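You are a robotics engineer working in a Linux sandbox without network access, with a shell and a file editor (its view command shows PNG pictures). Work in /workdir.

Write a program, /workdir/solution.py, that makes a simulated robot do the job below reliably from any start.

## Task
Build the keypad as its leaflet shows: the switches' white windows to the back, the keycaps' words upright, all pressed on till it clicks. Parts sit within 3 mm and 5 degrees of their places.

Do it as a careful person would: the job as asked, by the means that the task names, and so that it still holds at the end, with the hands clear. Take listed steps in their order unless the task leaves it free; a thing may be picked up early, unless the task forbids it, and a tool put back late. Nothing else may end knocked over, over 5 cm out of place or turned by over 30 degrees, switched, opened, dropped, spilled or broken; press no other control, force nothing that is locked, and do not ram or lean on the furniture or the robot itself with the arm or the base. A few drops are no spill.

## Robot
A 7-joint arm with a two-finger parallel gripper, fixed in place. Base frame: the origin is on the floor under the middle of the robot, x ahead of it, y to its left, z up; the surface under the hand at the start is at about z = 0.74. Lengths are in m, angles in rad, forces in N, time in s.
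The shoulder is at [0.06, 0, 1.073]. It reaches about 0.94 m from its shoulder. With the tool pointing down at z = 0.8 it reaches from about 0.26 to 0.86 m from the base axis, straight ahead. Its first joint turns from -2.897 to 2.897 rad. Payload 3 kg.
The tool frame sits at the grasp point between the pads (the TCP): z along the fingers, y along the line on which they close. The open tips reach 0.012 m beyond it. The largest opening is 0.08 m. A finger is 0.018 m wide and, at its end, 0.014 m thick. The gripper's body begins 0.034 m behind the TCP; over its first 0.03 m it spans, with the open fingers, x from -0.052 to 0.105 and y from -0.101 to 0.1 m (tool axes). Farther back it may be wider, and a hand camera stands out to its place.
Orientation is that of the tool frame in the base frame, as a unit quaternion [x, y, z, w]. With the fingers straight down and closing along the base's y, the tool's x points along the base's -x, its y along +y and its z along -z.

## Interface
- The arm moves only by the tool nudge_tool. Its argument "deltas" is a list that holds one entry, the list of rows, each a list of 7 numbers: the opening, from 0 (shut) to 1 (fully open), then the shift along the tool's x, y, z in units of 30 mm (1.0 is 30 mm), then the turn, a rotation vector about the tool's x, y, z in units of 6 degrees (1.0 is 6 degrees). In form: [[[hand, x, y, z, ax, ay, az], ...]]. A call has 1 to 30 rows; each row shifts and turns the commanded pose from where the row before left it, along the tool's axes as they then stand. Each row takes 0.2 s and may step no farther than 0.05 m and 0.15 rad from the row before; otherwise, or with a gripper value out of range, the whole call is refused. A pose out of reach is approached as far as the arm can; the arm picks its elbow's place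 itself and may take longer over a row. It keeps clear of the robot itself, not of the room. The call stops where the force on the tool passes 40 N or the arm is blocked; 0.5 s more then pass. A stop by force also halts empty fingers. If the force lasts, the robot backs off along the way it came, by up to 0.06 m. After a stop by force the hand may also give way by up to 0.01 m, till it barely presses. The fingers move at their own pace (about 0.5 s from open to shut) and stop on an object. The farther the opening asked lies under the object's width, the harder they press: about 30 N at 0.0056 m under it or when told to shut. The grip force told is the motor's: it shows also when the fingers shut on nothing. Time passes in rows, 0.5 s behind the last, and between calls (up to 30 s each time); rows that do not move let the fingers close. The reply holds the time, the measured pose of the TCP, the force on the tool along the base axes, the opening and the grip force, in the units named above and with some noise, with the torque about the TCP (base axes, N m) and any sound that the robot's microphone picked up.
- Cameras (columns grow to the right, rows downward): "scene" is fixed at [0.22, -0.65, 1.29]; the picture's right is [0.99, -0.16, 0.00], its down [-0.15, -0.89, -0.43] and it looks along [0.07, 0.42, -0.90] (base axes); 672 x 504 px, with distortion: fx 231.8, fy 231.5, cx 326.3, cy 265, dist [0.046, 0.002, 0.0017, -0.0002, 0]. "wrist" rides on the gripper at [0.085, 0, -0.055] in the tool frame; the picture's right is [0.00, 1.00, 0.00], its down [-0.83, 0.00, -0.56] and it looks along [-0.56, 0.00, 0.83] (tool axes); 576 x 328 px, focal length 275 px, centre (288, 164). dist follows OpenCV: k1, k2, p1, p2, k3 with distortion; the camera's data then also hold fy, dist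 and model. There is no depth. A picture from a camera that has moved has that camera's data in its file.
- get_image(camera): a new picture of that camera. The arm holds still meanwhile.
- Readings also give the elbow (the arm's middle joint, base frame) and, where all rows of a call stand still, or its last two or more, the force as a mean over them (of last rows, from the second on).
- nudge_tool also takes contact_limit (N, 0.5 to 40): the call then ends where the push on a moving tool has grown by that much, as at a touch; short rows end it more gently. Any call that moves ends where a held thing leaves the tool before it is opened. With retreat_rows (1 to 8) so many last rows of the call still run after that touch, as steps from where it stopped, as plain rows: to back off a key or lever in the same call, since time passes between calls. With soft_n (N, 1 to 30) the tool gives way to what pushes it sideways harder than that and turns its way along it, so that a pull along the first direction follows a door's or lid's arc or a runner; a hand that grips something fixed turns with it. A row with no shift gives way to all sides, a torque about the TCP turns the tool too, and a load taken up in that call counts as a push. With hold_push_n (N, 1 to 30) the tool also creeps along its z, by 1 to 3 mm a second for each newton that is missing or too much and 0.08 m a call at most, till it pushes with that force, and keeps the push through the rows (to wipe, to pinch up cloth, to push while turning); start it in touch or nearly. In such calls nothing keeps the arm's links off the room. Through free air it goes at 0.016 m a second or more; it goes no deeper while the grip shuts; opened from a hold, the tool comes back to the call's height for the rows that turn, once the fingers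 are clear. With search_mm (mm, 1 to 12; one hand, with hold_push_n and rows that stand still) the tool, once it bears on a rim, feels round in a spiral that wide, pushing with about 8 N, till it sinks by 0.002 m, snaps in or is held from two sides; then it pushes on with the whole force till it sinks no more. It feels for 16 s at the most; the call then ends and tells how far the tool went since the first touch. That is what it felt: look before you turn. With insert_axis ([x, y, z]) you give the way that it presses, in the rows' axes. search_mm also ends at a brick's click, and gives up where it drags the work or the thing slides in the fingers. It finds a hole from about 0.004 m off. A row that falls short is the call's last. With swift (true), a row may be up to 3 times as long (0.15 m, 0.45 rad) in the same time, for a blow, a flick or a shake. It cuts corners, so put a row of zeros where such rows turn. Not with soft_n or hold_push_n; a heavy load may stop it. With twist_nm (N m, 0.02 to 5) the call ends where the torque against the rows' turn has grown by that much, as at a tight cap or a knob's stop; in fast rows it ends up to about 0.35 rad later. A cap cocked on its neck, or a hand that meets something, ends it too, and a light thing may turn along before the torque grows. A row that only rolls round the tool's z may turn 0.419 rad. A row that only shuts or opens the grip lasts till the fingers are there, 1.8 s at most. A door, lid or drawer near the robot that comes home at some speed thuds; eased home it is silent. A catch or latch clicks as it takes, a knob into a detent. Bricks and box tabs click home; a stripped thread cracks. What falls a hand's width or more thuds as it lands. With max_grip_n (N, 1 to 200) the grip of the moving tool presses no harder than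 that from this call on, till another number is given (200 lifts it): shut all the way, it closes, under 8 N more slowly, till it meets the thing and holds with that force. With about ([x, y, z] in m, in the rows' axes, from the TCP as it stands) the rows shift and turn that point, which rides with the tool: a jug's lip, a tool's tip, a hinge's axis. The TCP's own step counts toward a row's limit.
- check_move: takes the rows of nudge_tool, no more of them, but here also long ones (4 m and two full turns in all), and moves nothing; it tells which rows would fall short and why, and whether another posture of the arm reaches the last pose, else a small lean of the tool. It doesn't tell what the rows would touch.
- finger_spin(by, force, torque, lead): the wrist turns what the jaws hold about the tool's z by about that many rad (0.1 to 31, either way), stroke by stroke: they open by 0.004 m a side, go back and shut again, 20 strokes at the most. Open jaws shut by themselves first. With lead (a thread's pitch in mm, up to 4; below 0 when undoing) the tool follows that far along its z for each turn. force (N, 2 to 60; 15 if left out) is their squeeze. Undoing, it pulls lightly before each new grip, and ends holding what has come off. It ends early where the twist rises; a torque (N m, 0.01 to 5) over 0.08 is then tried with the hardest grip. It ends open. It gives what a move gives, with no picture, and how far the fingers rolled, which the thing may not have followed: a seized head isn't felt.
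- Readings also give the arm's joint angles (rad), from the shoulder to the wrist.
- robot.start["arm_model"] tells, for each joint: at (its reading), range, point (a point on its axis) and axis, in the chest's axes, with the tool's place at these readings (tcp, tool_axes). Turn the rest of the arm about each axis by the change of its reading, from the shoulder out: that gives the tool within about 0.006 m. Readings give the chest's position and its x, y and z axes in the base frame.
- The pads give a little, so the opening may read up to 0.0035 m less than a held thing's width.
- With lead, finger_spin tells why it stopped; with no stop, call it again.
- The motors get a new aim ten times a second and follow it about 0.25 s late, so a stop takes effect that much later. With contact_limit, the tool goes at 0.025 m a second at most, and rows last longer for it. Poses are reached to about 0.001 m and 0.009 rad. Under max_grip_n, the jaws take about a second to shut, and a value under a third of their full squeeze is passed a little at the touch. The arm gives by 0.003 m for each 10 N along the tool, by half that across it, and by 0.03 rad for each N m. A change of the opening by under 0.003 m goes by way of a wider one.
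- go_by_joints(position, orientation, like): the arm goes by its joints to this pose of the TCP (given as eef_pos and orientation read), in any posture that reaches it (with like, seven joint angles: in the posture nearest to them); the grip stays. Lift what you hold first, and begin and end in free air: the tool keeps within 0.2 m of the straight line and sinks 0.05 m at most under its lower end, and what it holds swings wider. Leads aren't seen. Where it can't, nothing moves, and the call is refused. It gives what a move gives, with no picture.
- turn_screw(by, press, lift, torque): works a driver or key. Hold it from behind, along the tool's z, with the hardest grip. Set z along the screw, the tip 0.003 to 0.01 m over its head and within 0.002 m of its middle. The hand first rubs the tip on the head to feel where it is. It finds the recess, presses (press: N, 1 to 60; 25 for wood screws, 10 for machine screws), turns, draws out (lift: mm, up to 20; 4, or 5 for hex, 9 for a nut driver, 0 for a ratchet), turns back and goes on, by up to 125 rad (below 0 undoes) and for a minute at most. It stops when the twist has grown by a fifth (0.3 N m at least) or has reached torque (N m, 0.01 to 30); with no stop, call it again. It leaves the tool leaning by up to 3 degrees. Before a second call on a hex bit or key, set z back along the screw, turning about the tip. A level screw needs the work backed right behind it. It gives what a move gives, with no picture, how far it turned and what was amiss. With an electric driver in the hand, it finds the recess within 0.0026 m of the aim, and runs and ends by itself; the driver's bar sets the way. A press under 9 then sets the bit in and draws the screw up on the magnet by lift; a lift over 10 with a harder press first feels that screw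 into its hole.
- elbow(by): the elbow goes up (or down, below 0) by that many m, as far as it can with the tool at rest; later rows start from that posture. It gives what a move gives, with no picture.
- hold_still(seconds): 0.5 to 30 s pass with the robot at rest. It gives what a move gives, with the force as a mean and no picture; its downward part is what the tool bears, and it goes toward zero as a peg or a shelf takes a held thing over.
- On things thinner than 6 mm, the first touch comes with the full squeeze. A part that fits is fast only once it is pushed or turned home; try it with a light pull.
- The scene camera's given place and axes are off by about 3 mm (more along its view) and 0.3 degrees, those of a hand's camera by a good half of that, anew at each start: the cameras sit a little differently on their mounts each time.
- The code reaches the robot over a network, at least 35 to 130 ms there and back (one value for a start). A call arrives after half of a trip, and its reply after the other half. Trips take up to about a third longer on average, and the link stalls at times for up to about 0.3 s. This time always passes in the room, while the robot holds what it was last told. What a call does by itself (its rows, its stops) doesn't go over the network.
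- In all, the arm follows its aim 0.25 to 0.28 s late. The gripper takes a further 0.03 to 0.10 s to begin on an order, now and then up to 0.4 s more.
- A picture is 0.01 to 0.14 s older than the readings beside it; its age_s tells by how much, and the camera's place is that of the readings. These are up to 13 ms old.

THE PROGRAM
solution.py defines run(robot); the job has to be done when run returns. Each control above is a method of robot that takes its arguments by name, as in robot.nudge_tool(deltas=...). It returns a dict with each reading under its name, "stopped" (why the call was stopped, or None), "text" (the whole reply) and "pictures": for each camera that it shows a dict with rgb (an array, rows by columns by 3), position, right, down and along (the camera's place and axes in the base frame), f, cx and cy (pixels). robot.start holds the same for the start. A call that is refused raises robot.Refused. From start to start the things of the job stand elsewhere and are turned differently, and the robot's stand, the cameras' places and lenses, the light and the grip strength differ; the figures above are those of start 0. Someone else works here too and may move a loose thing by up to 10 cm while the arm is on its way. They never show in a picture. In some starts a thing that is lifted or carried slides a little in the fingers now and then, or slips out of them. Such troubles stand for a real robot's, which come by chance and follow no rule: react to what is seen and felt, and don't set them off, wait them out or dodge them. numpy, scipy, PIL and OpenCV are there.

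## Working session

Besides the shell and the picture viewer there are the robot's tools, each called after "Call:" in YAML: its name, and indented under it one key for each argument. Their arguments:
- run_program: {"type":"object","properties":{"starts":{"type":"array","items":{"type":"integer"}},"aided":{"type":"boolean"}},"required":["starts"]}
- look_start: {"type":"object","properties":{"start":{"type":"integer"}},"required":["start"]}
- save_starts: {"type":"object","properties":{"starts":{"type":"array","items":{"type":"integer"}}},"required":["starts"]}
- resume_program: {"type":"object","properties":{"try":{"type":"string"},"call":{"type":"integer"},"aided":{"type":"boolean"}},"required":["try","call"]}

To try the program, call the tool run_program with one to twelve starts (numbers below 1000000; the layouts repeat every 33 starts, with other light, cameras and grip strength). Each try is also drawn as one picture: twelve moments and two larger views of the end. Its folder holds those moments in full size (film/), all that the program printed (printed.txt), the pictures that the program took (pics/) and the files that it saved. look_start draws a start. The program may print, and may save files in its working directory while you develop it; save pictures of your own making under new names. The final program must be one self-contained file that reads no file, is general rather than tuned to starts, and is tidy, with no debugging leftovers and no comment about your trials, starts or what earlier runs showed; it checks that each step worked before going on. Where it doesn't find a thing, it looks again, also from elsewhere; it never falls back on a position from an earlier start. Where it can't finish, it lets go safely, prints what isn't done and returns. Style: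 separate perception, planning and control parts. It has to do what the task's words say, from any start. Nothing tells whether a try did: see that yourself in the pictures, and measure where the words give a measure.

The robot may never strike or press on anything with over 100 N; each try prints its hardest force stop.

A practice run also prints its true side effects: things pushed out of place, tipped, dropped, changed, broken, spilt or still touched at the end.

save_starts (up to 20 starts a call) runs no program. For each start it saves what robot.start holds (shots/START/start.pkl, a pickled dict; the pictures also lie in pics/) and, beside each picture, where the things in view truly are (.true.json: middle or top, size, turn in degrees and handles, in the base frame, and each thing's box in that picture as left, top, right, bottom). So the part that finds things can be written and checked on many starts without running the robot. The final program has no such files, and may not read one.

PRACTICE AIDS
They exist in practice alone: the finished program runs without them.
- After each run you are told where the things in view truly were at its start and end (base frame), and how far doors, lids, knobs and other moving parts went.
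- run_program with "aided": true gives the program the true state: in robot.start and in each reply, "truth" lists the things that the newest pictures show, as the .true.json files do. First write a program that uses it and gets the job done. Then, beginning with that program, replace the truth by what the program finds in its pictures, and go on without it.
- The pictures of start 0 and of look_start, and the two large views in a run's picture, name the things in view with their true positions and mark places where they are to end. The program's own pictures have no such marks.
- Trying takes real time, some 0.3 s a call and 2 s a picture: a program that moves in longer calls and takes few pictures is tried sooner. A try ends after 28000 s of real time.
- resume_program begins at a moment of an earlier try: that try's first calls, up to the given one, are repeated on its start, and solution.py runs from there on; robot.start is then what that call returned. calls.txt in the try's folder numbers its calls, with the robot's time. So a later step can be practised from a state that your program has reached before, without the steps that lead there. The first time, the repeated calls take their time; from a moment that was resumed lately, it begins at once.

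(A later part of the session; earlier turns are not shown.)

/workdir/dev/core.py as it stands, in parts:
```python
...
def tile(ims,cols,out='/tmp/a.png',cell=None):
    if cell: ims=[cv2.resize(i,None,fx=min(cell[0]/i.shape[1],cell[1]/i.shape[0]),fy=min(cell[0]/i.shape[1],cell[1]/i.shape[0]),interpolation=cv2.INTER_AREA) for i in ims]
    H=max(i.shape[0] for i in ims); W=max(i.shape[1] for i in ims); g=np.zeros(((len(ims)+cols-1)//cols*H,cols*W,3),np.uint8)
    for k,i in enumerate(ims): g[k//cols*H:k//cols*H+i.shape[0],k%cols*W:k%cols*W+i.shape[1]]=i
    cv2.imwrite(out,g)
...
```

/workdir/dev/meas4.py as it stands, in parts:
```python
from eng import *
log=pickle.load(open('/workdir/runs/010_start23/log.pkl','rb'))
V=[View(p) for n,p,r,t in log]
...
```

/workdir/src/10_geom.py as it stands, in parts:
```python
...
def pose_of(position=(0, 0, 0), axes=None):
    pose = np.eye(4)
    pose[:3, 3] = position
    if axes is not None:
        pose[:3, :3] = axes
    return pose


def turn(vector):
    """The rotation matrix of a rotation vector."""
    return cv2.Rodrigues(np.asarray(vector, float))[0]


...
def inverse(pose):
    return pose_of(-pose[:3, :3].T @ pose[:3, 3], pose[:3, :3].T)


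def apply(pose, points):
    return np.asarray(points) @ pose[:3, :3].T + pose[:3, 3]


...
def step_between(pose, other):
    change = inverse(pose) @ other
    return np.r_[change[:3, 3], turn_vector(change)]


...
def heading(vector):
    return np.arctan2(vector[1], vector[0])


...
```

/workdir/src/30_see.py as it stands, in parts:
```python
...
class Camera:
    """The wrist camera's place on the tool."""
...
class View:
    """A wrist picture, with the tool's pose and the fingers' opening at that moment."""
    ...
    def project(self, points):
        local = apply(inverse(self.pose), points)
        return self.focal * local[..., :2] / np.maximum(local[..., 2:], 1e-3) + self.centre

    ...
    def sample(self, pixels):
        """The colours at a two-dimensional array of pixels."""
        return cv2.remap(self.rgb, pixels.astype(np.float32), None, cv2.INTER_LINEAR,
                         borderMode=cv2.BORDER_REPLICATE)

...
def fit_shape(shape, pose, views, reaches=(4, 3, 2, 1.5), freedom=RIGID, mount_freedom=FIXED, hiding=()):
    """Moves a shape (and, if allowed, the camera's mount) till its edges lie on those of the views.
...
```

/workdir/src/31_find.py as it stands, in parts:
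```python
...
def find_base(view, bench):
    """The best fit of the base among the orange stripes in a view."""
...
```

Call:
run_program:
  starts: [38,57,37,40,43,45,46,49,55,62]
  aided: true

```text
start 38: the program ran to its end; ended at 177 s after 99 calls; force stops 0; side effects: none; picture: runs/020_start38/film.png
truly, at the start (base frame, m): keypad board middle [0.58, 0.617, 0.759], turned -42.0 degrees; switch plate middle [0.694, 0.489, 0.754], turned -43.0 degrees; key switch middle [0.301, 0.514, 0.749], turned 72.0 degrees; green keycap middle [0.727, 0.209, 0.751], turned 3.0 degrees; key switch middle [0.452, 0.469, 0.755], turned -108.0 degrees; yellow keycap middle [0.565, 0.148, 0.745], turned 1.0 degrees; blue keycap middle [0.595, 0.183, 0.745], turned 106.0 degrees; key switch middle [0.375, 0.576, 0.749], turned 173.0 degrees; white keycap middle [0.564, 0.255, 0.745], turned 97.0 degrees; key switch middle [0.417, 0.315, 0.749], turned -74.0 degrees; key switch middle [0.593, 0.521, 0.748], turned -117.0 degrees; orange keycap middle [0.633, 0.241, 0.748], turned 143.0 degrees; knurled knob middle [0.482, 0.35, 0.748], turned -89.0 degrees; knurled knob middle [0.764, 0.395, 0.748], turned -38.0 degrees
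truly, at the end (base frame, m): switch plate middle [0.694, 0.489, 0.754], turned -43.0 degrees; key switch middle [0.505, 0.301, 0.749], turned -16.0 degrees; green keycap middle [0.727, 0.209, 0.751], turned 3.0 degrees; yellow keycap middle [0.565, 0.148, 0.745], turned 1.0 degrees; key switch middle [0.453, 0.277, 0.749], turned 176.0 degrees; blue keycap middle [0.595, 0.183, 0.745], turned 106.0 degrees; key switch middle [0.375, 0.576, 0.749], turned 173.0 degrees; white keycap middle [0.564, 0.255, 0.745], turned 97.0 degrees; key switch middle [0.417, 0.315, 0.749], turned -74.0 degrees; orange keycap middle [0.633, 0.241, 0.748], turned 143.0 degrees; knurled knob middle [0.482, 0.35, 0.748], turned -89.0 degrees; knurled knob middle [0.764, 0.395, 0.748], turned -38.0 degrees; keypad base middle [0.576, 0.357, 0.756], turned -45.0 degrees; plate rest middle [0.665, 0.455, 0.747], turned -43.0 degrees; switch rack middle [0.517, 0.55, 0.746], turned -42.0 degrees; keycap board middle [0.753, 0.251, 0.743], turned -45.0 degrees
seek 60 0.77; leaflet [  4.37 250.4    0.  ] yaw 0.6 tilt 0.0 18

start 57: the program ran to its end; ended at 160 s after 91 calls; force stops 0; side effects: none; picture: runs/020_start57/film.png
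truly, at the start (base frame, m): keypad board middle [0.387, -0.602, 0.765], turned 125.0 degrees; switch plate middle [0.399, -0.681, 0.755], turned -134.0 degrees; key switch middle [0.372, -0.519, 0.748], turned 28.0 degrees; red keycap middle [0.039, -0.568, 0.745], turned 1.0 degrees; key switch middle [0.316, -0.399, 0.748], turned -45.0 degrees; green keycap middle [0.237, -0.832, 0.745], turned 174.0 degrees; key switch middle [0.504, -0.336, 0.749], turned 166.0 degrees; yellow keycap middle [0.259, -0.714, 0.749], turned -175.0 degrees; key switch middle [0.309, -0.351, 0.749], turned 90.0 degrees; blue keycap middle [0.148, -0.689, 0.751], turned -86.0 degrees; key switch middle [0.242, -0.39, 0.749], turned -55.0 degrees; white keycap middle [0.077, -0.62, 0.745], turned 136.0 degrees; key switch middle [0.598, -0.536, 0.749], turned -135.0 degrees; purple keycap middle [0.206, -0.474, 0.745], turned -2.0 degrees; key switch middle [0.245, -0.441, 0.749], turned 63.0 degrees; orange keycap middle [0.521, -0.602, 0.745], turned -47.0 degrees
truly, at the end (base frame, m): keypad board middle [0.387, -0.602, 0.765], turned 125.0 degrees; switch plate middle [0.399, -0.681, 0.755], turned -134.0 degrees; key switch middle [0.372, -0.519, 0.748], turned 28.0 degrees; red keycap middle [0.039, -0.568, 0.745], turned 1.0 degrees; key switch middle [0.316, -0.399, 0.748], turned -45.0 degrees; green keycap middle [0.237, -0.832, 0.745], turned 174.0 degrees; key switch middle [0.504, -0.336, 0.749], turned 166.0 degrees; yellow keycap middle [0.259, -0.714, 0.749], turned -175.0 degrees; key switch middle [0.309, -0.351, 0.749], turned 90.0 degrees; blue keycap middle [0.148, -0.689, 0.751], turned -86.0 degrees; key switch middle [0.242, -0.39, 0.749], turned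 -55.0 degrees; white keycap middle [0.077, -0.62, 0.745], turned 136.0 degrees; key switch middle [0.598, -0.536, 0.749], turned -135.0 degrees; purple keycap middle [0.206, -0.474, 0.745], turned -2.0 degrees; key switch middle [0.245, -0.441, 0.749], turned 63.0 degrees; orange keycap middle [0.521, -0.602, 0.745], turned -47.0 degrees
seek -60 0.75; leaflet [  0. 245.   0.] yaw -0.0 tilt 0.0 16

start 37: the program ran to its end; ended at 169 s after 95 calls; force stops 0; side effects: none; picture: runs/020_start37/film.png
truly, at the start (base frame, m): keypad board middle [0.32, 0.394, 0.751], turned 111.0 degrees; switch plate middle [0.698, 0.466, 0.754], turned -45.0 degrees; key switch middle [0.465, 0.437, 0.755], turned 77.0 degrees; red keycap middle [0.788, 0.214, 0.751], turned 135.0 degrees; key switch middle [0.375, 0.56, 0.749], turned 52.0 degrees; green keycap middle [0.863, 0.315, 0.745], turned -166.0 degrees; key switch middle [0.513, 0.247, 0.749], turned -148.0 degrees; yellow keycap middle [0.815, 0.284, 0.745], turned 68.0 degrees; key switch middle [0.31, 0.584, 0.749], turned 61.0 degrees; blue keycap middle [0.591, 0.196, 0.75], turned 65.0 degrees; key switch middle [0.514, 0.437, 0.749], turned 127.0 degrees; white keycap middle [0.809, 0.351, 0.745], turned 133.0 degrees; key switch middle [0.463, 0.635, 0.748], turned -123.0 degrees; purple keycap middle [0.761, 0.314, 0.745], turned 113.0 degrees; key switch middle [0.422, 0.305, 0.749], turned -79.0 degrees; orange keycap middle [0.567, 0.046, 0.745], turned -111.0 degrees
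truly, at the end (base frame, m): keypad board middle [0.32, 0.394, 0.751], turned 111.0 degrees; switch plate middle [0.698, 0.466, 0.754], turned -45.0 degrees; key switch middle [0.465, 0.437, 0.755], turned 77.0 degrees; red keycap middle [0.788, 0.214, 0.751], turned 135.0 degrees; key switch middle [0.375, 0.56, 0.749], turned 52.0 degrees; green keycap middle [0.863, 0.315, 0.745], turned -166.0 degrees; key switch middle [0.513, 0.247, 0.749], turned -148.0 degrees; yellow keycap middle [0.815, 0.284, 0.745], turned 68.0 degrees; key switch middle [0.31, 0.584, 0.749], turned 61.0 degrees; blue keycap middle [0.591, 0.196, 0.75], turned 65.0 degrees; key switch middle [0.514, 0.437, 0.749], turned 127.0 degrees; white keycap middle [0.809, 0.351, 0.745], turned 133.0 degrees; key switch middle [0.463, 0.635, 0.748], turned -123.0 degrees; purple keycap middle [0.761, 0.314, 0.745], turned 113.0 degrees; key switch middle [0.422, 0.305, 0.749], turned -79.0 degrees; orange keycap middle [0.567, 0.046, 0.745], turned -111.0 degrees
seek 30 0.57; seek 0 0.6; seek 60 0.7; leaflet [  0. 245.   0.] yaw -0.0 tilt 0.0 16

start 40: the program ran to its end; ended at 159 s after 91 calls; force stops 0; side effects: none; picture: runs/020_start40/film.png
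truly, at the start (base frame, m): keypad board middle [0.57, 0.464, 0.763], turned -51.0 degrees; switch plate middle [0.681, 0.463, 0.754], turned -45.0 degrees; key switch middle [0.65, 0.286, 0.748], turned 42.0 degrees; red keycap middle [0.793, 0.348, 0.745], turned 141.0 degrees; key switch middle [0.522, 0.632, 0.749], turned 34.0 degrees; green keycap middle [0.7, 0.194, 0.751], turned -107.0 degrees; key switch middle [0.489, 0.576, 0.755], turned 145.0 degrees; yellow keycap middle [0.545, 0.212, 0.745], turned -129.0 degrees; key switch middle [0.41, 0.655, 0.749], turned -95.0 degrees; blue keycap middle [0.766, 0.199, 0.751], turned 100.0 degrees; key switch middle [0.458, 0.22, 0.749], turned 98.0 degrees; white keycap middle [0.81, 0.296, 0.745], turned 83.0 degrees; key switch middle [0.465, 0.296, 0.749], turned 113.0 degrees; purple keycap middle [0.834, 0.25, 0.745], turned -81.0 degrees; key switch middle [0.356, 0.313, 0.749], turned 124.0 degrees; orange keycap middle [0.365, 0.267, 0.745], turned -174.0 degrees
truly, at the end (base frame, m): keypad board middle [0.57, 0.464, 0.763], turned -51.0 degrees; switch plate middle [0.681, 0.463, 0.754], turned -45.0 degrees; key switch middle [0.65, 0.286, 0.748], turned 42.0 degrees; red keycap middle [0.793, 0.348, 0.745], turned 141.0 degrees; key switch middle [0.522, 0.632, 0.749], turned 34.0 degrees; green keycap middle [0.7, 0.194, 0.751], turned -107.0 degrees; key switch middle [0.489, 0.576, 0.755], turned 145.0 degrees; yellow keycap middle [0.545, 0.212, 0.745], turned -129.0 degrees; key switch middle [0.41, 0.655, 0.749], turned -95.0 degrees; blue keycap middle [0.766, 0.199, 0.751], turned 100.0 degrees; key switch middle [0.458, 0.22, 0.749], turned 98.0 degrees; white keycap middle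 [0.81, 0.296, 0.745], turned 83.0 degrees; key switch middle [0.465, 0.296, 0.749], turned 113.0 degrees; purple keycap middle [0.834, 0.25, 0.745], turned -81.0 degrees; key switch middle [0.356, 0.313, 0.749], turned 124.0 degrees; orange keycap middle [0.365, 0.267, 0.745], turned -174.0 degrees
seek 0 0.64; leaflet [  0. 245.   0.] yaw -0.0 tilt 0.0 16

start 43: the program ran to its end; ended at 154 s after 91 calls; force stops 0; side effects: none; picture: runs/020_start43/film.png
truly, at the start (base frame, m): keypad board middle [0.631, 0.382, 0.764], turned 116.0 degrees; switch plate middle [0.716, 0.428, 0.754], turned -45.0 degrees; key switch middle [0.687, 0.26, 0.749], turned 37.0 degrees; red keycap middle [0.776, 0.271, 0.751], turned -48.0 degrees; key switch middle [0.292, 0.389, 0.749], turned 169.0 degrees; green keycap middle [0.53, 0.141, 0.745], turned -122.0 degrees; key switch middle [0.378, 0.505, 0.749], turned 13.0 degrees; yellow keycap middle [0.525, 0.201, 0.745], turned 167.0 degrees; key switch middle [0.319, 0.443, 0.749], turned -120.0 degrees; blue keycap middle [0.598, 0.127, 0.745], turned -26.0 degrees; key switch middle [0.303, 0.336, 0.749], turned -64.0 degrees; white keycap middle [0.48, 0.262, 0.745], turned 2.0 degrees; key switch middle [0.44, 0.428, 0.754], turned -97.0 degrees; purple keycap middle [0.827, 0.281, 0.745], turned 86.0 degrees; key switch middle [0.657, 0.217, 0.749], turned -49.0 degrees; orange keycap middle [0.649, 0.547, 0.745], turned 121.0 degrees
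truly, at the end (base frame, m): keypad board middle [0.631, 0.382, 0.764], turned 116.0 degrees; switch plate middle [0.716, 0.428, 0.754], turned -45.0 degrees; key switch middle [0.687, 0.26, 0.749], turned 37.0 degrees; red keycap middle [0.776, 0.271, 0.751], turned -48.0 degrees; key switch middle [0.292, 0.389, 0.749], turned 169.0 degrees; green keycap middle [0.53, 0.141, 0.745], turned -122.0 degrees; key switch middle [0.378, 0.505, 0.749], turned 13.0 degrees; yellow keycap middle [0.525, 0.201, 0.745], turned 167.0 degrees; key switch middle [0.319, 0.443, 0.749], turned -120.0 degrees; blue keycap middle [0.598, 0.127, 0.745], turned -26.0 degrees; key switch middle [0.303, 0.336, 0.749], turned -64.0 degrees; white keycap middle [0.48, 0.262, 0.745], turned 2.0 degrees; key switch middle [0.44, 0.428, 0.754], turned -97.0 degrees; purple keycap middle [0.827, 0.281, 0.745], turned 86.0 degrees; key switch middle [0.657, 0.217, 0.749], turned -49.0 degrees; orange keycap middle [0.649, 0.547, 0.745], turned 121.0 degrees
seek 0 0.67; leaflet [  0. 245.   0.] yaw 0.0 tilt 0.0 16

start 45: the program ran to its end; ended at 169 s after 93 calls; force stops 0; side effects: none; picture: runs/020_start45/film.png
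truly, at the start (base frame, m): keypad board middle [0.774, -0.085, 0.766], turned 91.0 degrees; switch plate middle [0.763, -0.139, 0.754], turned -94.0 degrees; key switch middle [0.433, 0.032, 0.749], turned 53.0 degrees; red keycap middle [0.451, -0.182, 0.745], turned -134.0 degrees; key switch middle [0.447, -0.035, 0.749], turned -30.0 degrees; green keycap middle [0.76, -0.301, 0.745], turned 88.0 degrees; key switch middle [0.715, -0.388, 0.749], turned 62.0 degrees; yellow keycap middle [0.769, -0.36, 0.745], turned 118.0 degrees; key switch middle [0.691, 0.162, 0.749], turned -146.0 degrees; blue keycap middle [0.493, -0.188, 0.745], turned 130.0 degrees; key switch middle [0.558, -0.321, 0.755], turned 78.0 degrees; white keycap middle [0.443, -0.374, 0.745], turned -134.0 degrees; key switch middle [0.605, -0.037, 0.748], turned 90.0 degrees; purple keycap middle [0.686, -0.351, 0.749], turned -95.0 degrees; key switch middle [0.773, 0.085, 0.749], turned -60.0 degrees; orange keycap middle [0.582, -0.268, 0.745], turned -136.0 degrees
truly, at the end (base frame, m): keypad board middle [0.774, -0.085, 0.766], turned 91.0 degrees; switch plate middle [0.763, -0.139, 0.754], turned -94.0 degrees; key switch middle [0.433, 0.032, 0.749], turned 53.0 degrees; red keycap middle [0.451, -0.182, 0.745], turned -134.0 degrees; key switch middle [0.447, -0.035, 0.749], turned -30.0 degrees; green keycap middle [0.76, -0.301, 0.745], turned 88.0 degrees; key switch middle [0.715, -0.388, 0.749], turned 62.0 degrees; yellow keycap middle [0.769, -0.36, 0.745], turned 118.0 degrees; key switch middle [0.691, 0.162, 0.749], turned -146.0 degrees; blue keycap middle [0.493, -0.188, 0.745], turned 130.0 degrees; key switch middle [0.558, -0.321, 0.755], turned 78.0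 degrees; white keycap middle [0.443, -0.374, 0.745], turned -134.0 degrees; key switch middle [0.605, -0.037, 0.748], turned 90.0 degrees; purple keycap middle [0.686, -0.351, 0.749], turned -95.0 degrees; key switch middle [0.773, 0.085, 0.749], turned -60.0 degrees; orange keycap middle [0.582, -0.268, 0.745], turned -136.0 degrees
seek -30 0.77; leaflet [  0. 245.   0.] yaw 0.0 tilt 0.0 16

start 46: the program ran to its end; ended at 185 s after 101 calls; force stops 0; side effects: none; picture: runs/020_start46/film.png
truly, at the start (base frame, m): keypad board middle [0.753, -0.159, 0.768], turned 116.0 degrees; switch plate middle [0.759, -0.204, 0.754], turned -90.0 degrees; key switch middle [0.681, -0.359, 0.755], turned 96.0 degrees; red keycap middle [0.747, -0.39, 0.745], turned 117.0 degrees; key switch middle [0.502, -0.096, 0.749], turned 105.0 degrees; green keycap middle [0.618, -0.399, 0.751], turned -33.0 degrees; key switch middle [0.442, -0.112, 0.749], turned 160.0 degrees; yellow keycap middle [0.45, -0.26, 0.745], turned -162.0 degrees; key switch middle [0.671, -0.083, 0.748], turned 33.0 degrees; blue keycap middle [0.528, -0.444, 0.75], turned -154.0 degrees; key switch middle [0.715, -0.031, 0.755], turned -93.0 degrees; white keycap middle [0.478, -0.159, 0.745], turned 89.0 degrees; key switch middle [0.647, 0.101, 0.749], turned 57.0 degrees; purple keycap middle [0.352, -0.366, 0.745], turned -172.0 degrees; key switch middle [0.599, 0.152, 0.749], turned 14.0 degrees; orange keycap middle [0.401, -0.227, 0.745], turned 110.0 degrees
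truly, at the end (base frame, m): keypad board middle [0.753, -0.159, 0.768], turned 116.0 degrees; switch plate middle [0.759, -0.204, 0.754], turned -90.0 degrees; key switch middle [0.681, -0.359, 0.755], turned 96.0 degrees; red keycap middle [0.747, -0.39, 0.745], turned 117.0 degrees; key switch middle [0.502, -0.096, 0.749], turned 105.0 degrees; green keycap middle [0.618, -0.399, 0.751], turned -33.0 degrees; key switch middle [0.442, -0.112, 0.749], turned 160.0 degrees; yellow keycap middle [0.45, -0.26, 0.745], turned -162.0 degrees; blue keycap middle [0.528, -0.444, 0.75], turned -154.0 degrees; white keycap middle [0.478, -0.159, 0.745], turned 89.0 degrees; purple keycap middle [0.352, -0.366, 0.745], turned -172.0 degrees; orange keycap middle [0.401, -0.227, 0.745], turned 110.0 degrees; knurled knob middle [0.482, -0.362, 0.748], turned -89.0 degrees; knurled knob middle [0.573, -0.392, 0.754], turned 136.0 degrees; keypad base middle [0.56, -0.205, 0.756], turned -90.0 degrees; switch rack middle [0.654, -0.005, 0.746], turned -90.0 degrees
seek -30 0.43; seek 0 0.56; seek -60 0.0; seek 30 0.0; seek 60 0.0; leaflet [  0. 245.   0.] yaw -0.0 tilt 0.0 16

start 49: the program ran to its end; ended at 171 s after 99 calls; force stops 0; side effects: none; picture: runs/020_start49/film.png
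truly, at the start (base frame, m): keypad board middle [0.762, 0.03, 0.753], turned 103.0 degrees; switch plate middle [0.747, -0.207, 0.754], turned -80.0 degrees; key switch middle [0.453, 0.046, 0.749], turned -51.0 degrees; red keycap middle [0.48, -0.48, 0.745], turned -148.0 degrees; key switch middle [0.407, -0.222, 0.749], turned -51.0 degrees; green keycap middle [0.746, -0.454, 0.745], turned -124.0 degrees; key switch middle [0.643, -0.098, 0.748], turned 177.0 degrees; yellow keycap middle [0.44, -0.273, 0.745], turned -165.0 degrees; key switch middle [0.72, -0.109, 0.748], turned 11.0 degrees; blue keycap middle [0.786, -0.346, 0.745], turned 29.0 degrees; key switch middle [0.564, 0.07, 0.749], turned -43.0 degrees; white keycap middle [0.749, -0.391, 0.745], turned -80.0 degrees; key switch middle [0.401, -0.164, 0.749], turned 84.0 degrees; purple keycap middle [0.458, -0.372, 0.745], turned 109.0 degrees; key switch middle [0.658, 0.093, 0.749], turned -79.0 degrees; orange keycap middle [0.533, -0.321, 0.749], turned 113.0 degrees
truly, at the end (base frame, m): keypad board middle [0.762, 0.03, 0.753], turned 103.0 degrees; switch plate middle [0.747, -0.207, 0.754], turned -80.0 degrees; key switch middle [0.453, 0.046, 0.749], turned -51.0 degrees; red keycap middle [0.48, -0.48, 0.745], turned -148.0 degrees; key switch middle [0.407, -0.222, 0.749], turned -51.0 degrees; green keycap middle [0.746, -0.454, 0.745], turned -124.0 degrees; yellow keycap middle [0.44, -0.273, 0.745], turned -165.0 degrees; blue keycap middle [0.786, -0.346, 0.745], turned 29.0 degrees; key switch middle [0.564, 0.07, 0.749], turned -43.0 degrees; white keycap middle [0.749, -0.391, 0.745], turned -80.0 degrees; key switch middle [0.401, -0.164, 0.749], turned 84.0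 degrees; purple keycap middle [0.458, -0.372, 0.745], turned 109.0 degrees; orange keycap middle [0.533, -0.321, 0.749], turned 113.0 degrees; knurled knob middle [0.576, -0.403, 0.754], turned -123.0 degrees; knurled knob middle [0.785, -0.467, 0.748], turned -169.0 degrees; keypad base middle [0.56, -0.205, 0.756], turned -90.0 degrees
seek -30 0.73; leaflet [  0. 245.   0.] yaw 0.0 tilt 0.0 18

start 55: the program ran to its end; ended at 170 s after 94 calls; force stops 0; side effects: none; picture: runs/020_start55/film.png
truly, at the start (base frame, m): keypad board middle [0.464, -0.017, 0.752], turned -58.0 degrees; switch plate middle [0.759, -0.204, 0.754], turned -90.0 degrees; key switch middle [0.764, -0.084, 0.749], turned 121.0 degrees; red keycap middle [0.652, -0.327, 0.75], turned -59.0 degrees; key switch middle [0.786, 0.015, 0.749], turned 91.0 degrees; green keycap middle [0.621, -0.37, 0.751], turned -116.0 degrees; key switch middle [0.598, 0.018, 0.755], turned -57.0 degrees; yellow keycap middle [0.727, -0.35, 0.745], turned -72.0 degrees; key switch middle [0.739, -0.004, 0.755], turned -119.0 degrees; blue keycap middle [0.764, -0.41, 0.745], turned 110.0 degrees; key switch middle [0.663, -0.096, 0.749], turned 76.0 degrees; white keycap middle [0.713, -0.448, 0.745], turned -22.0 degrees; key switch middle [0.55, 0.09, 0.749], turned -136.0 degrees; purple keycap middle [0.482, -0.374, 0.745], turned 18.0 degrees; key switch middle [0.666, 0.03, 0.755], turned -179.0 degrees; orange keycap middle [0.604, -0.313, 0.745], turned 25.0 degrees
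truly, at the end (base frame, m): keypad board middle [0.464, -0.017, 0.752], turned -58.0 degrees; switch plate middle [0.759, -0.204, 0.754], turned -90.0 degrees; key switch middle [0.764, -0.084, 0.749], turned 121.0 degrees; red keycap middle [0.652, -0.327, 0.75], turned -59.0 degrees; key switch middle [0.786, 0.015, 0.749], turned 91.0 degrees; green keycap middle [0.621, -0.37, 0.751], turned -116.0 degrees; key switch middle [0.598, 0.018, 0.755], turned -57.0 degrees; yellow keycap middle [0.727, -0.35, 0.745], turned -72.0 degrees; key switch middle [0.739, -0.004, 0.755], turned -119.0 degrees; blue keycap middle [0.764, -0.41, 0.745], turned 110.0 degrees; key switch middle [0.663, -0.096, 0.749], turned 76.0 degrees; white keycap middle [0.713, -0.448, 0.745], turned -22.0 degrees; key switch middle [0.55, 0.09, 0.749], turned -136.0 degrees; purple keycap middle [0.482, -0.374, 0.745], turned 18.0 degrees; key switch middle [0.666, 0.03, 0.755], turned -179.0 degrees; orange keycap middle [0.604, -0.313, 0.745], turned 25.0 degrees
seek -30 0.64; leaflet [ -0. 245.   0.] yaw 0.0 tilt 0.0 16

start 62: the program ran to its end; ended at 159 s after 91 calls; force stops 0; side effects: none; picture: runs/020_start62/film.png
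truly, at the start (base frame, m): keypad board middle [0.586, 0.076, 0.751], turned -6.0 degrees; switch plate middle [0.769, -0.213, 0.754], turned -91.0 degrees; key switch middle [0.476, -0.348, 0.749], turned -38.0 degrees; red keycap middle [0.486, -0.154, 0.745], turned -80.0 degrees; key switch middle [0.675, 0.015, 0.754], turned 0.0 degrees; green keycap middle [0.657, -0.346, 0.751], turned 130.0 degrees; key switch middle [0.55, -0.03, 0.754], turned -101.0 degrees; yellow keycap middle [0.714, -0.379, 0.749], turned 37.0 degrees; key switch middle [0.431, -0.17, 0.749], turned 19.0 degrees; blue keycap middle [0.388, -0.365, 0.745], turned 160.0 degrees; key switch middle [0.653, -0.092, 0.749], turned -77.0 degrees; white keycap middle [0.515, -0.334, 0.745], turned 44.0 degrees; key switch middle [0.63, -0.005, 0.755], turned 64.0 degrees; purple keycap middle [0.539, -0.418, 0.75], turned 154.0 degrees; key switch middle [0.742, -0.052, 0.755], turned -109.0 degrees; orange keycap middle [0.43, -0.249, 0.745], turned 44.0 degrees
truly, at the end (base frame, m): keypad board middle [0.586, 0.076, 0.751], turned -6.0 degrees; switch plate middle [0.769, -0.213, 0.754], turned -91.0 degrees; key switch middle [0.476, -0.348, 0.749], turned -38.0 degrees; red keycap middle [0.486, -0.154, 0.745], turned -80.0 degrees; key switch middle [0.675, 0.015, 0.754], turned 0.0 degrees; green keycap middle [0.657, -0.346, 0.751], turned 130.0 degrees; key switch middle [0.55, -0.03, 0.754], turned -101.0 degrees; yellow keycap middle [0.714, -0.379, 0.749], turned 37.0 degrees; key switch middle [0.431, -0.17, 0.749], turned 19.0 degrees; blue keycap middle [0.388, -0.365, 0.745], turned 160.0 degrees; key switch middle [0.653, -0.092, 0.749], turned -77.0 degrees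; white keycap middle [0.515, -0.334, 0.745], turned 44.0 degrees; key switch middle [0.63, -0.005, 0.755], turned 64.0 degrees; purple keycap middle [0.539, -0.418, 0.75], turned 154.0 degrees; key switch middle [0.742, -0.052, 0.755], turned -109.0 degrees; orange keycap middle [0.43, -0.249, 0.745], turned 44.0 degrees
seek 0 0.71; leaflet [  0. 245.   0.] yaw 0.0 tilt 0.0 16
```

```bash
cd /workdir && cat > dev/data.py <<'E'
from core import *
def load(run):
    log=pickle.load(open(run+'/log.pkl','rb')); cam=Camera(); T=[]; V=[]
    for name,p,w,truth,j,pose in log:
        V.append((name,View(p,w,cam)))
        for t in truth:
            if not any(u['name']==t['name'] and np.hypot(*np.subtract(u['centre'],t['centre'])[:2])<0.004 for u in T): T.append(t)
    return V,T,cam
RUNS=sorted(glob.glob('/workdir/runs/020_*'))
def sel(V,k): return [v for n,v in V if n[0]==k]
E
python - <<'E'
import sys; sys.path.insert(0,'/workdir/dev')
from data import *
from collections import Counter
for r in RUNS:
    V,T,cam=load(r); c=Counter(t['name'] for t in T); print(r[-2:],len(V),{k:v for k,v in c.items() if 'keycap' not in k or 'board' in k})
    b=[t for t in T if t['name']=='keypad base'][0]; F=pose_of((*b['centre'][:2],.74),turn(Z*b['yaw']*DEG))
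    print('   ',[(t['name'],np.round(apply(inverse(F),t['centre'])*1e3).astype(int).tolist(),t['yaw']-b['yaw']) for t in T if t['name'] in('keypad leaflet','plate rest','switch rack','keycap board')])
V,T,cam=load(RUNS[1]); tile([v.rgb[...,::-1].astype(np.uint8) for v in sel(V,'survey')+sel(V,'leaflet')+sel(V,'base')],3)
E
```

```text
37 47 {'keypad board': 1, 'switch plate': 1, 'key switch': 7}Traceback (most recent call last):
  File "<stdin>", line 6, in <module>
IndexError: list index out of range
```

View /tmp/a.png

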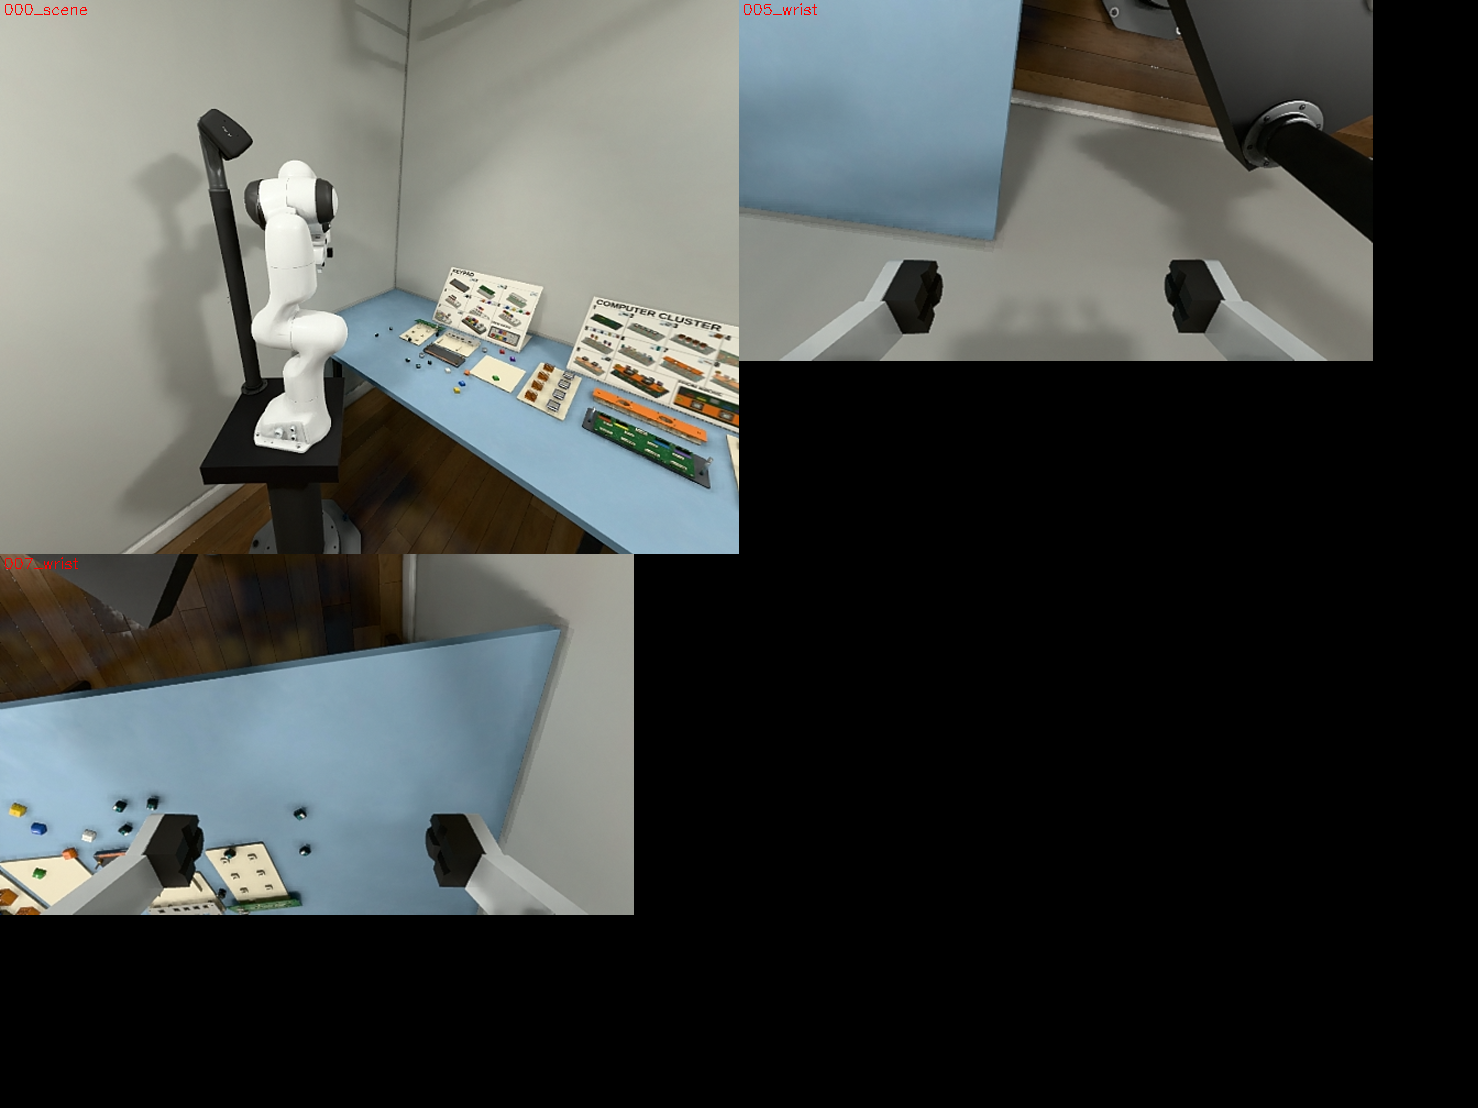

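```bash
cd /workdir && cat >> dev/data.py <<'E'
def base_of(V,cam):
    best=max((find_base(v,0.74) for v in sel(V,'base')[:3]),key=lambda f:f.score)
    f=fit_shape(BASE,best.pose,sel(V,'base'),(6,4,3,2,1.5,1.5),ON_LEVEL,np.array([2e-3]*3+[3e-3]*3))
    return f,pose_of((*f.pose[:2,3],.74),turn(Z*heading(f.pose[:3,0])))
E
python - <<'E'
import sys; sys.path.insert(0,'/workdir/dev')
from data import *
from collections import Counter
for r in RUNS:
    V,T,cam=load(r); c=Counter(t['name'] for t in T); f,F=base_of(V,cam)
    print(r[-2:],len(V),c['key switch'],c['knurled knob'],fmt(f.pose),'%.2f'%f.score,step_between(GIVEN_MOUNT,cam.mount)*1e3)
    print('   ',[(t['name'],np.round(apply(inverse(F),t['centre'])*1e3).astype(int).tolist(),round(t['yaw']-heading(F[:3,0])/DEG,1)) for t in T if t['name'] in('keypad base','keypad leaflet','plate rest','switch rack','keycap board')])
V,T,cam=load(RUNS[1]); tile([v.rgb[...,::-1].astype(np.uint8) for v in sel(V,'survey')+sel(V,'leaflet')+sel(V,'base')],3)
E
```

```text
37 47 7 0 [540.59 321.33 752.  ] yaw -45.3 tilt 0.0 0.75 [ 1.26  0.37  3.47  3.34 -2.27  1.02]
    []
38 49 7 2 [576.51 357.11 752.  ] yaw -45.0 tilt 0.0 0.76 [ 0.61  0.99 -3.45  2.01  1.98 -0.66]
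    [('switch rack', [-178, 94, 6], np.float64(3.0)), ('plate rest', [-7, 132, 7], np.float64(2.0)), ('keypad base', [0, 0, 16], np.float64(-0.0)), ('keypad leaflet', [0, 345, 133], np.float64(1.0)), ('keycap board', [200, 50, 3], np.float64(-0.0))]
40 45 7 0 [540.6  321.67 752.  ] yaw -45.2 tilt 0.0 0.76 [ 1.12  0.66  1.24 -1.51  1.96  5.08]
    []
43 45 7 0 [576.54 286.63 752.  ] yaw -45.1 tilt 0.0 0.77 [-1.04 -0.17  1.11 -1.51 -4.17  3.46]
    []
45 45 7 0 [ 559.97 -155.21  752.  ] yaw -90.4 tilt 0.0 0.78 [ 0.71  0.17  0.33 -3.18 -3.06  4.97]
    []
46 49 7 0 [ 560.55 -205.13  752.  ] yaw -89.8 tilt 0.0 0.68 [ 0.94 -2.44  2.11 -0.49  1.23 -2.2 ]
    []
49 49 7 2 [ 559.84 -204.92  752.  ] yaw -90.2 tilt 0.0 0.77 [ 0.33 -1.27 -0.09  1.17  2.7   5.89]
    [('keypad base', [0, 0, 16], np.float64(0.2)), ('plate rest', [10, 144, 7], np.float64(10.2)), ('keycap board', [200, 51, 3], np.float64(0.2)), ('keypad leaflet', [-1, 364, 133], np.float64(0.2)), ('switch rack', [-185, 74, 6], np.float64(0.2))]
55 45 7 0 [ 560.03 -205.18  752.  ] yaw -89.9 tilt 0.0 0.75 [-1.63 -0.29  0.38  0.49 -2.34 -1.19]
    []
57 45 7 0 [ 250.5  -540.82  752.  ] yaw -135.0 tilt 0.0 0.79 [ 1.27 -0.27  0.5  -1.4   0.77  4.11]
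    []
62 45 7 0 [ 560.42 -205.37  752.  ] yaw -90.3 tilt 0.0 0.71 [ 0.85  0.17  1.75  0.33 -1.41  2.99]
    []
```

View /tmp/a.png

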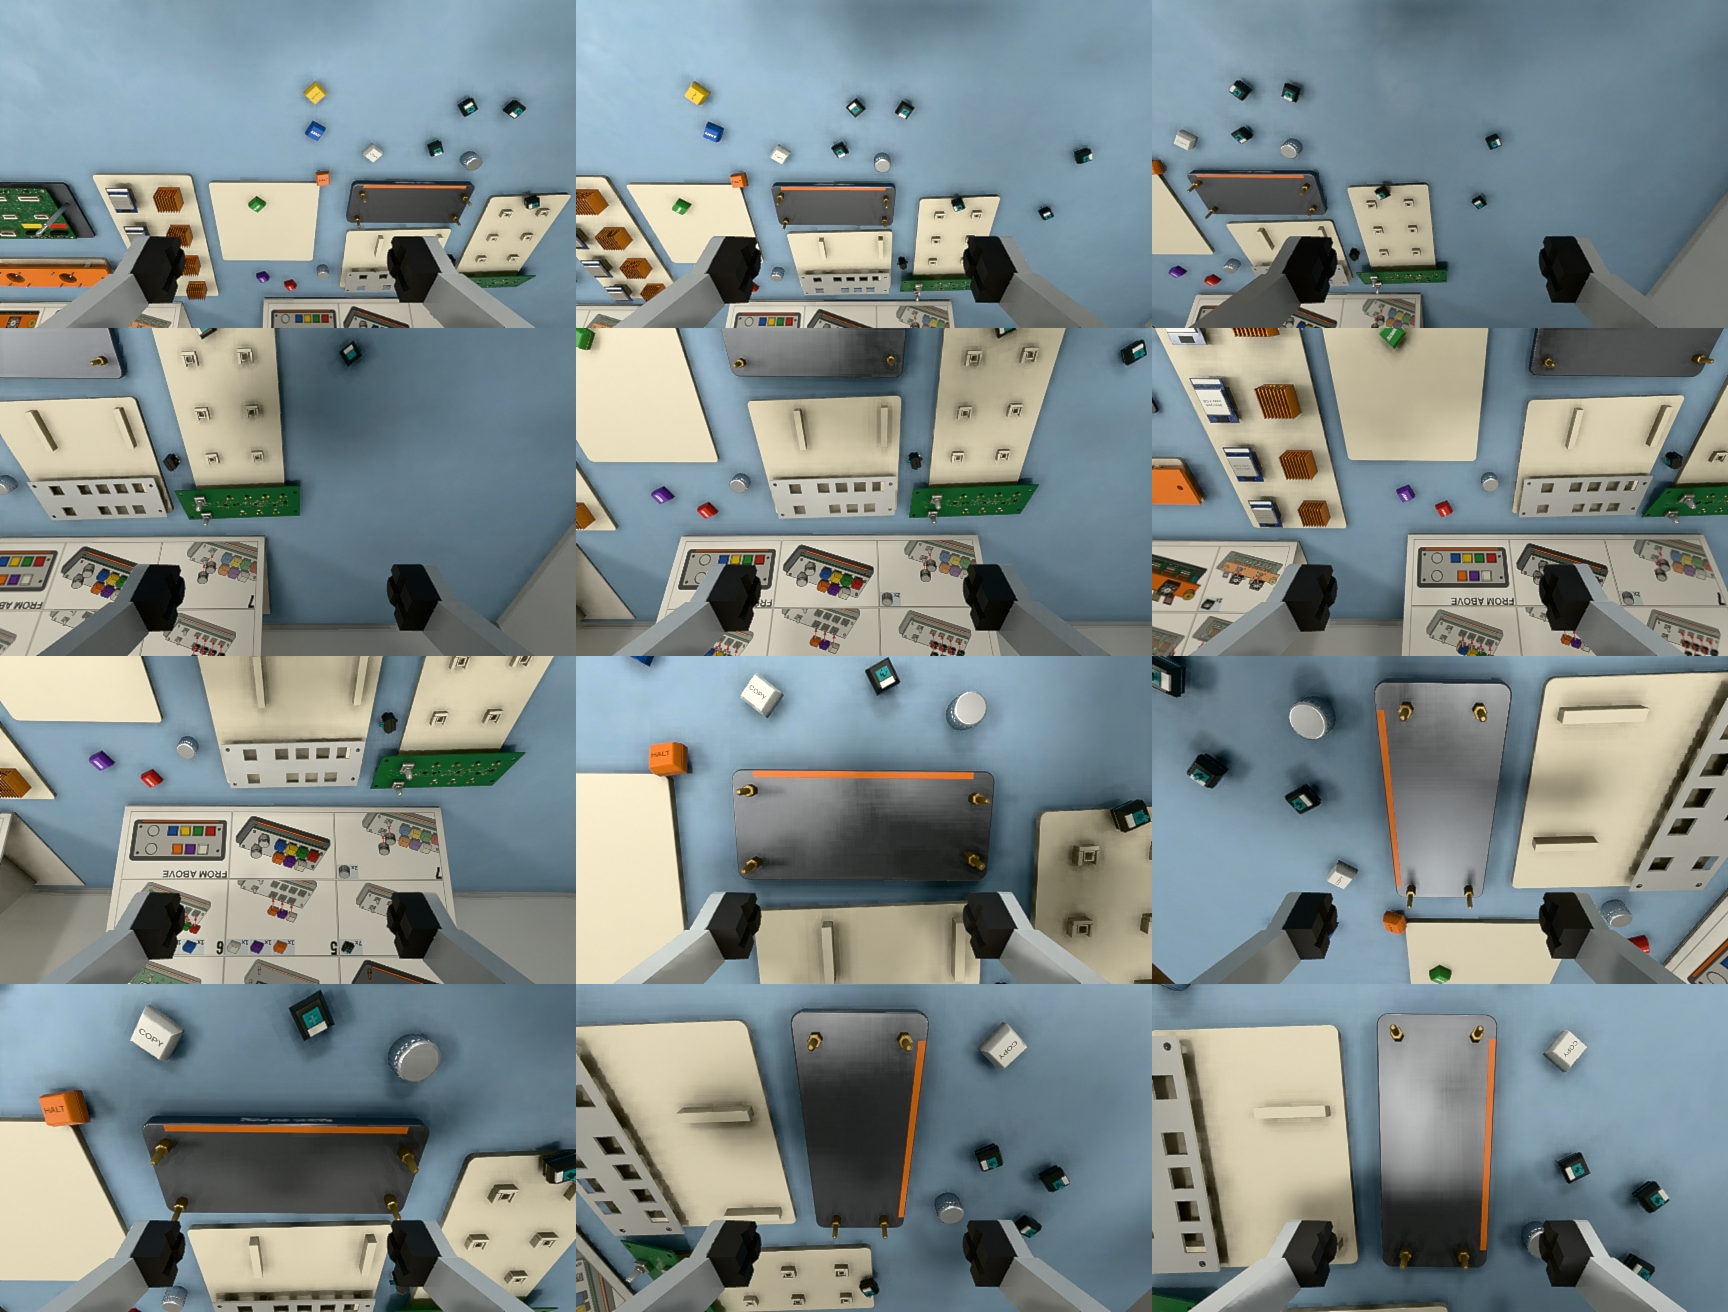

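```bash
cd /workdir && python - <<'E'
import sys; sys.path.insert(0,'/workdir/dev')
from data import *
ims=[]
for r in RUNS[:1]+RUNS[2:]:
    V,T,cam=load(r); ims.append(sel(V,'survey')[4].rgb[...,::-1].astype(np.uint8))
tile(ims,3)
E
```

```text
(no output)
```

View /tmp/a.png

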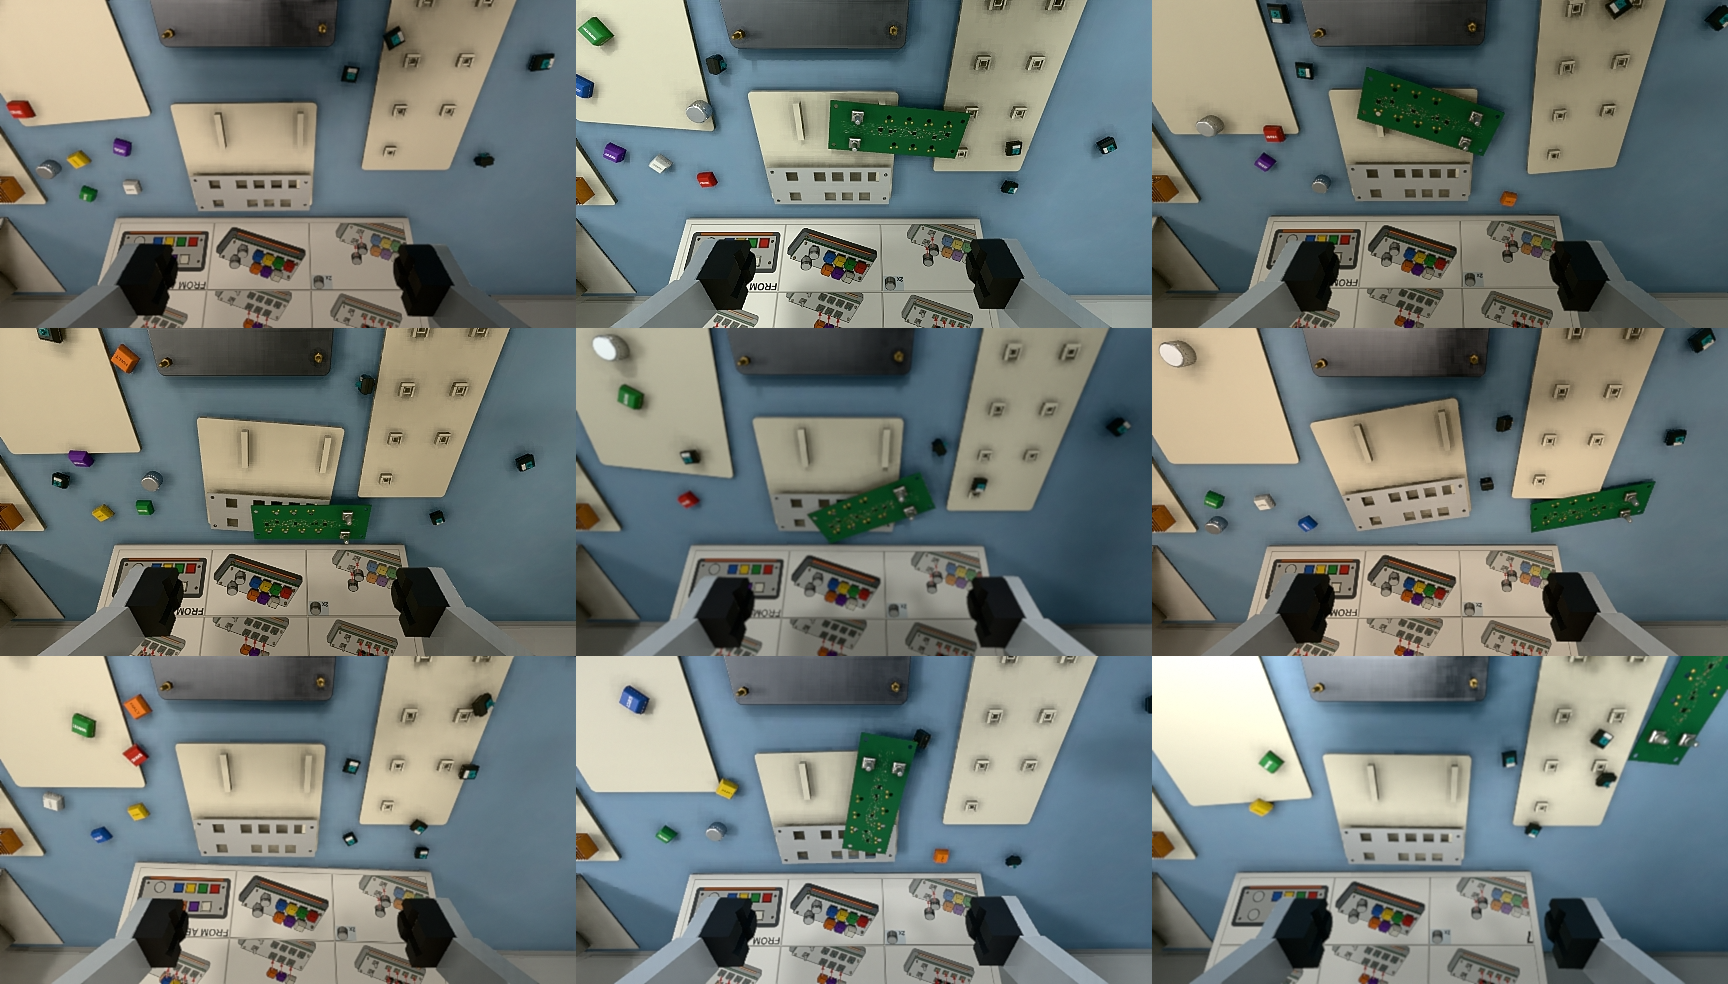

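```bash
cd /workdir && cat >> dev/data.py <<'E'
def parts_of(V,T):
    out=[]; P=[(n,v) for n,v in V if n[0]=='part']
    for n,v in P:
        if n[3]==0:
            t=[t for t in T if t['name']==n[1] and np.hypot(*np.subtract(t['centre'],n[2])[:2])<.004][0]
            out.append((t,[w for m,w in P if m[1:3]==n[1:3]]))
    return out
_C={}
def get(r):
    if r not in _C:
        V,T,cam=load(r); f,F=base_of(V,cam); _C[r]=(V,T,cam,f.pose,F)
    return _C[r]
E
python - <<'E'
import sys; sys.path.insert(0,'/workdir/dev')
from data import *
ims=[]
g=np.stack(np.meshgrid(np.linspace(-8,8,128),np.linspace(5,-5,80),[5.5]),-1)[:,:,0]*MM
for r in RUNS:
    V,T,cam,B,F=get(r); P={t['name']:(t,vs) for t,vs in parts_of(V,T)}
    for c in KEYS:
        t,vs=P[c+' keycap']; f=fit_shape(CAP,pose_of(t['centre'],turn(Z*t['yaw']*DEG)),vs,(4,3,2,1.5,1.5),RIGID if t['tilt'] else LEVEL)
        im=np.hstack([np.clip(v.sample(v.project(apply(f.pose,g)))[...,::-1],0,255).astype(np.uint8) for v in vs]); 
        if t['tilt']: cv2.putText(im,str(t['tilt']),(2,12),0,0.4,(255,0,255))
        ims.append(im)
tile(ims,7)
E
```

```text
(no output)
```

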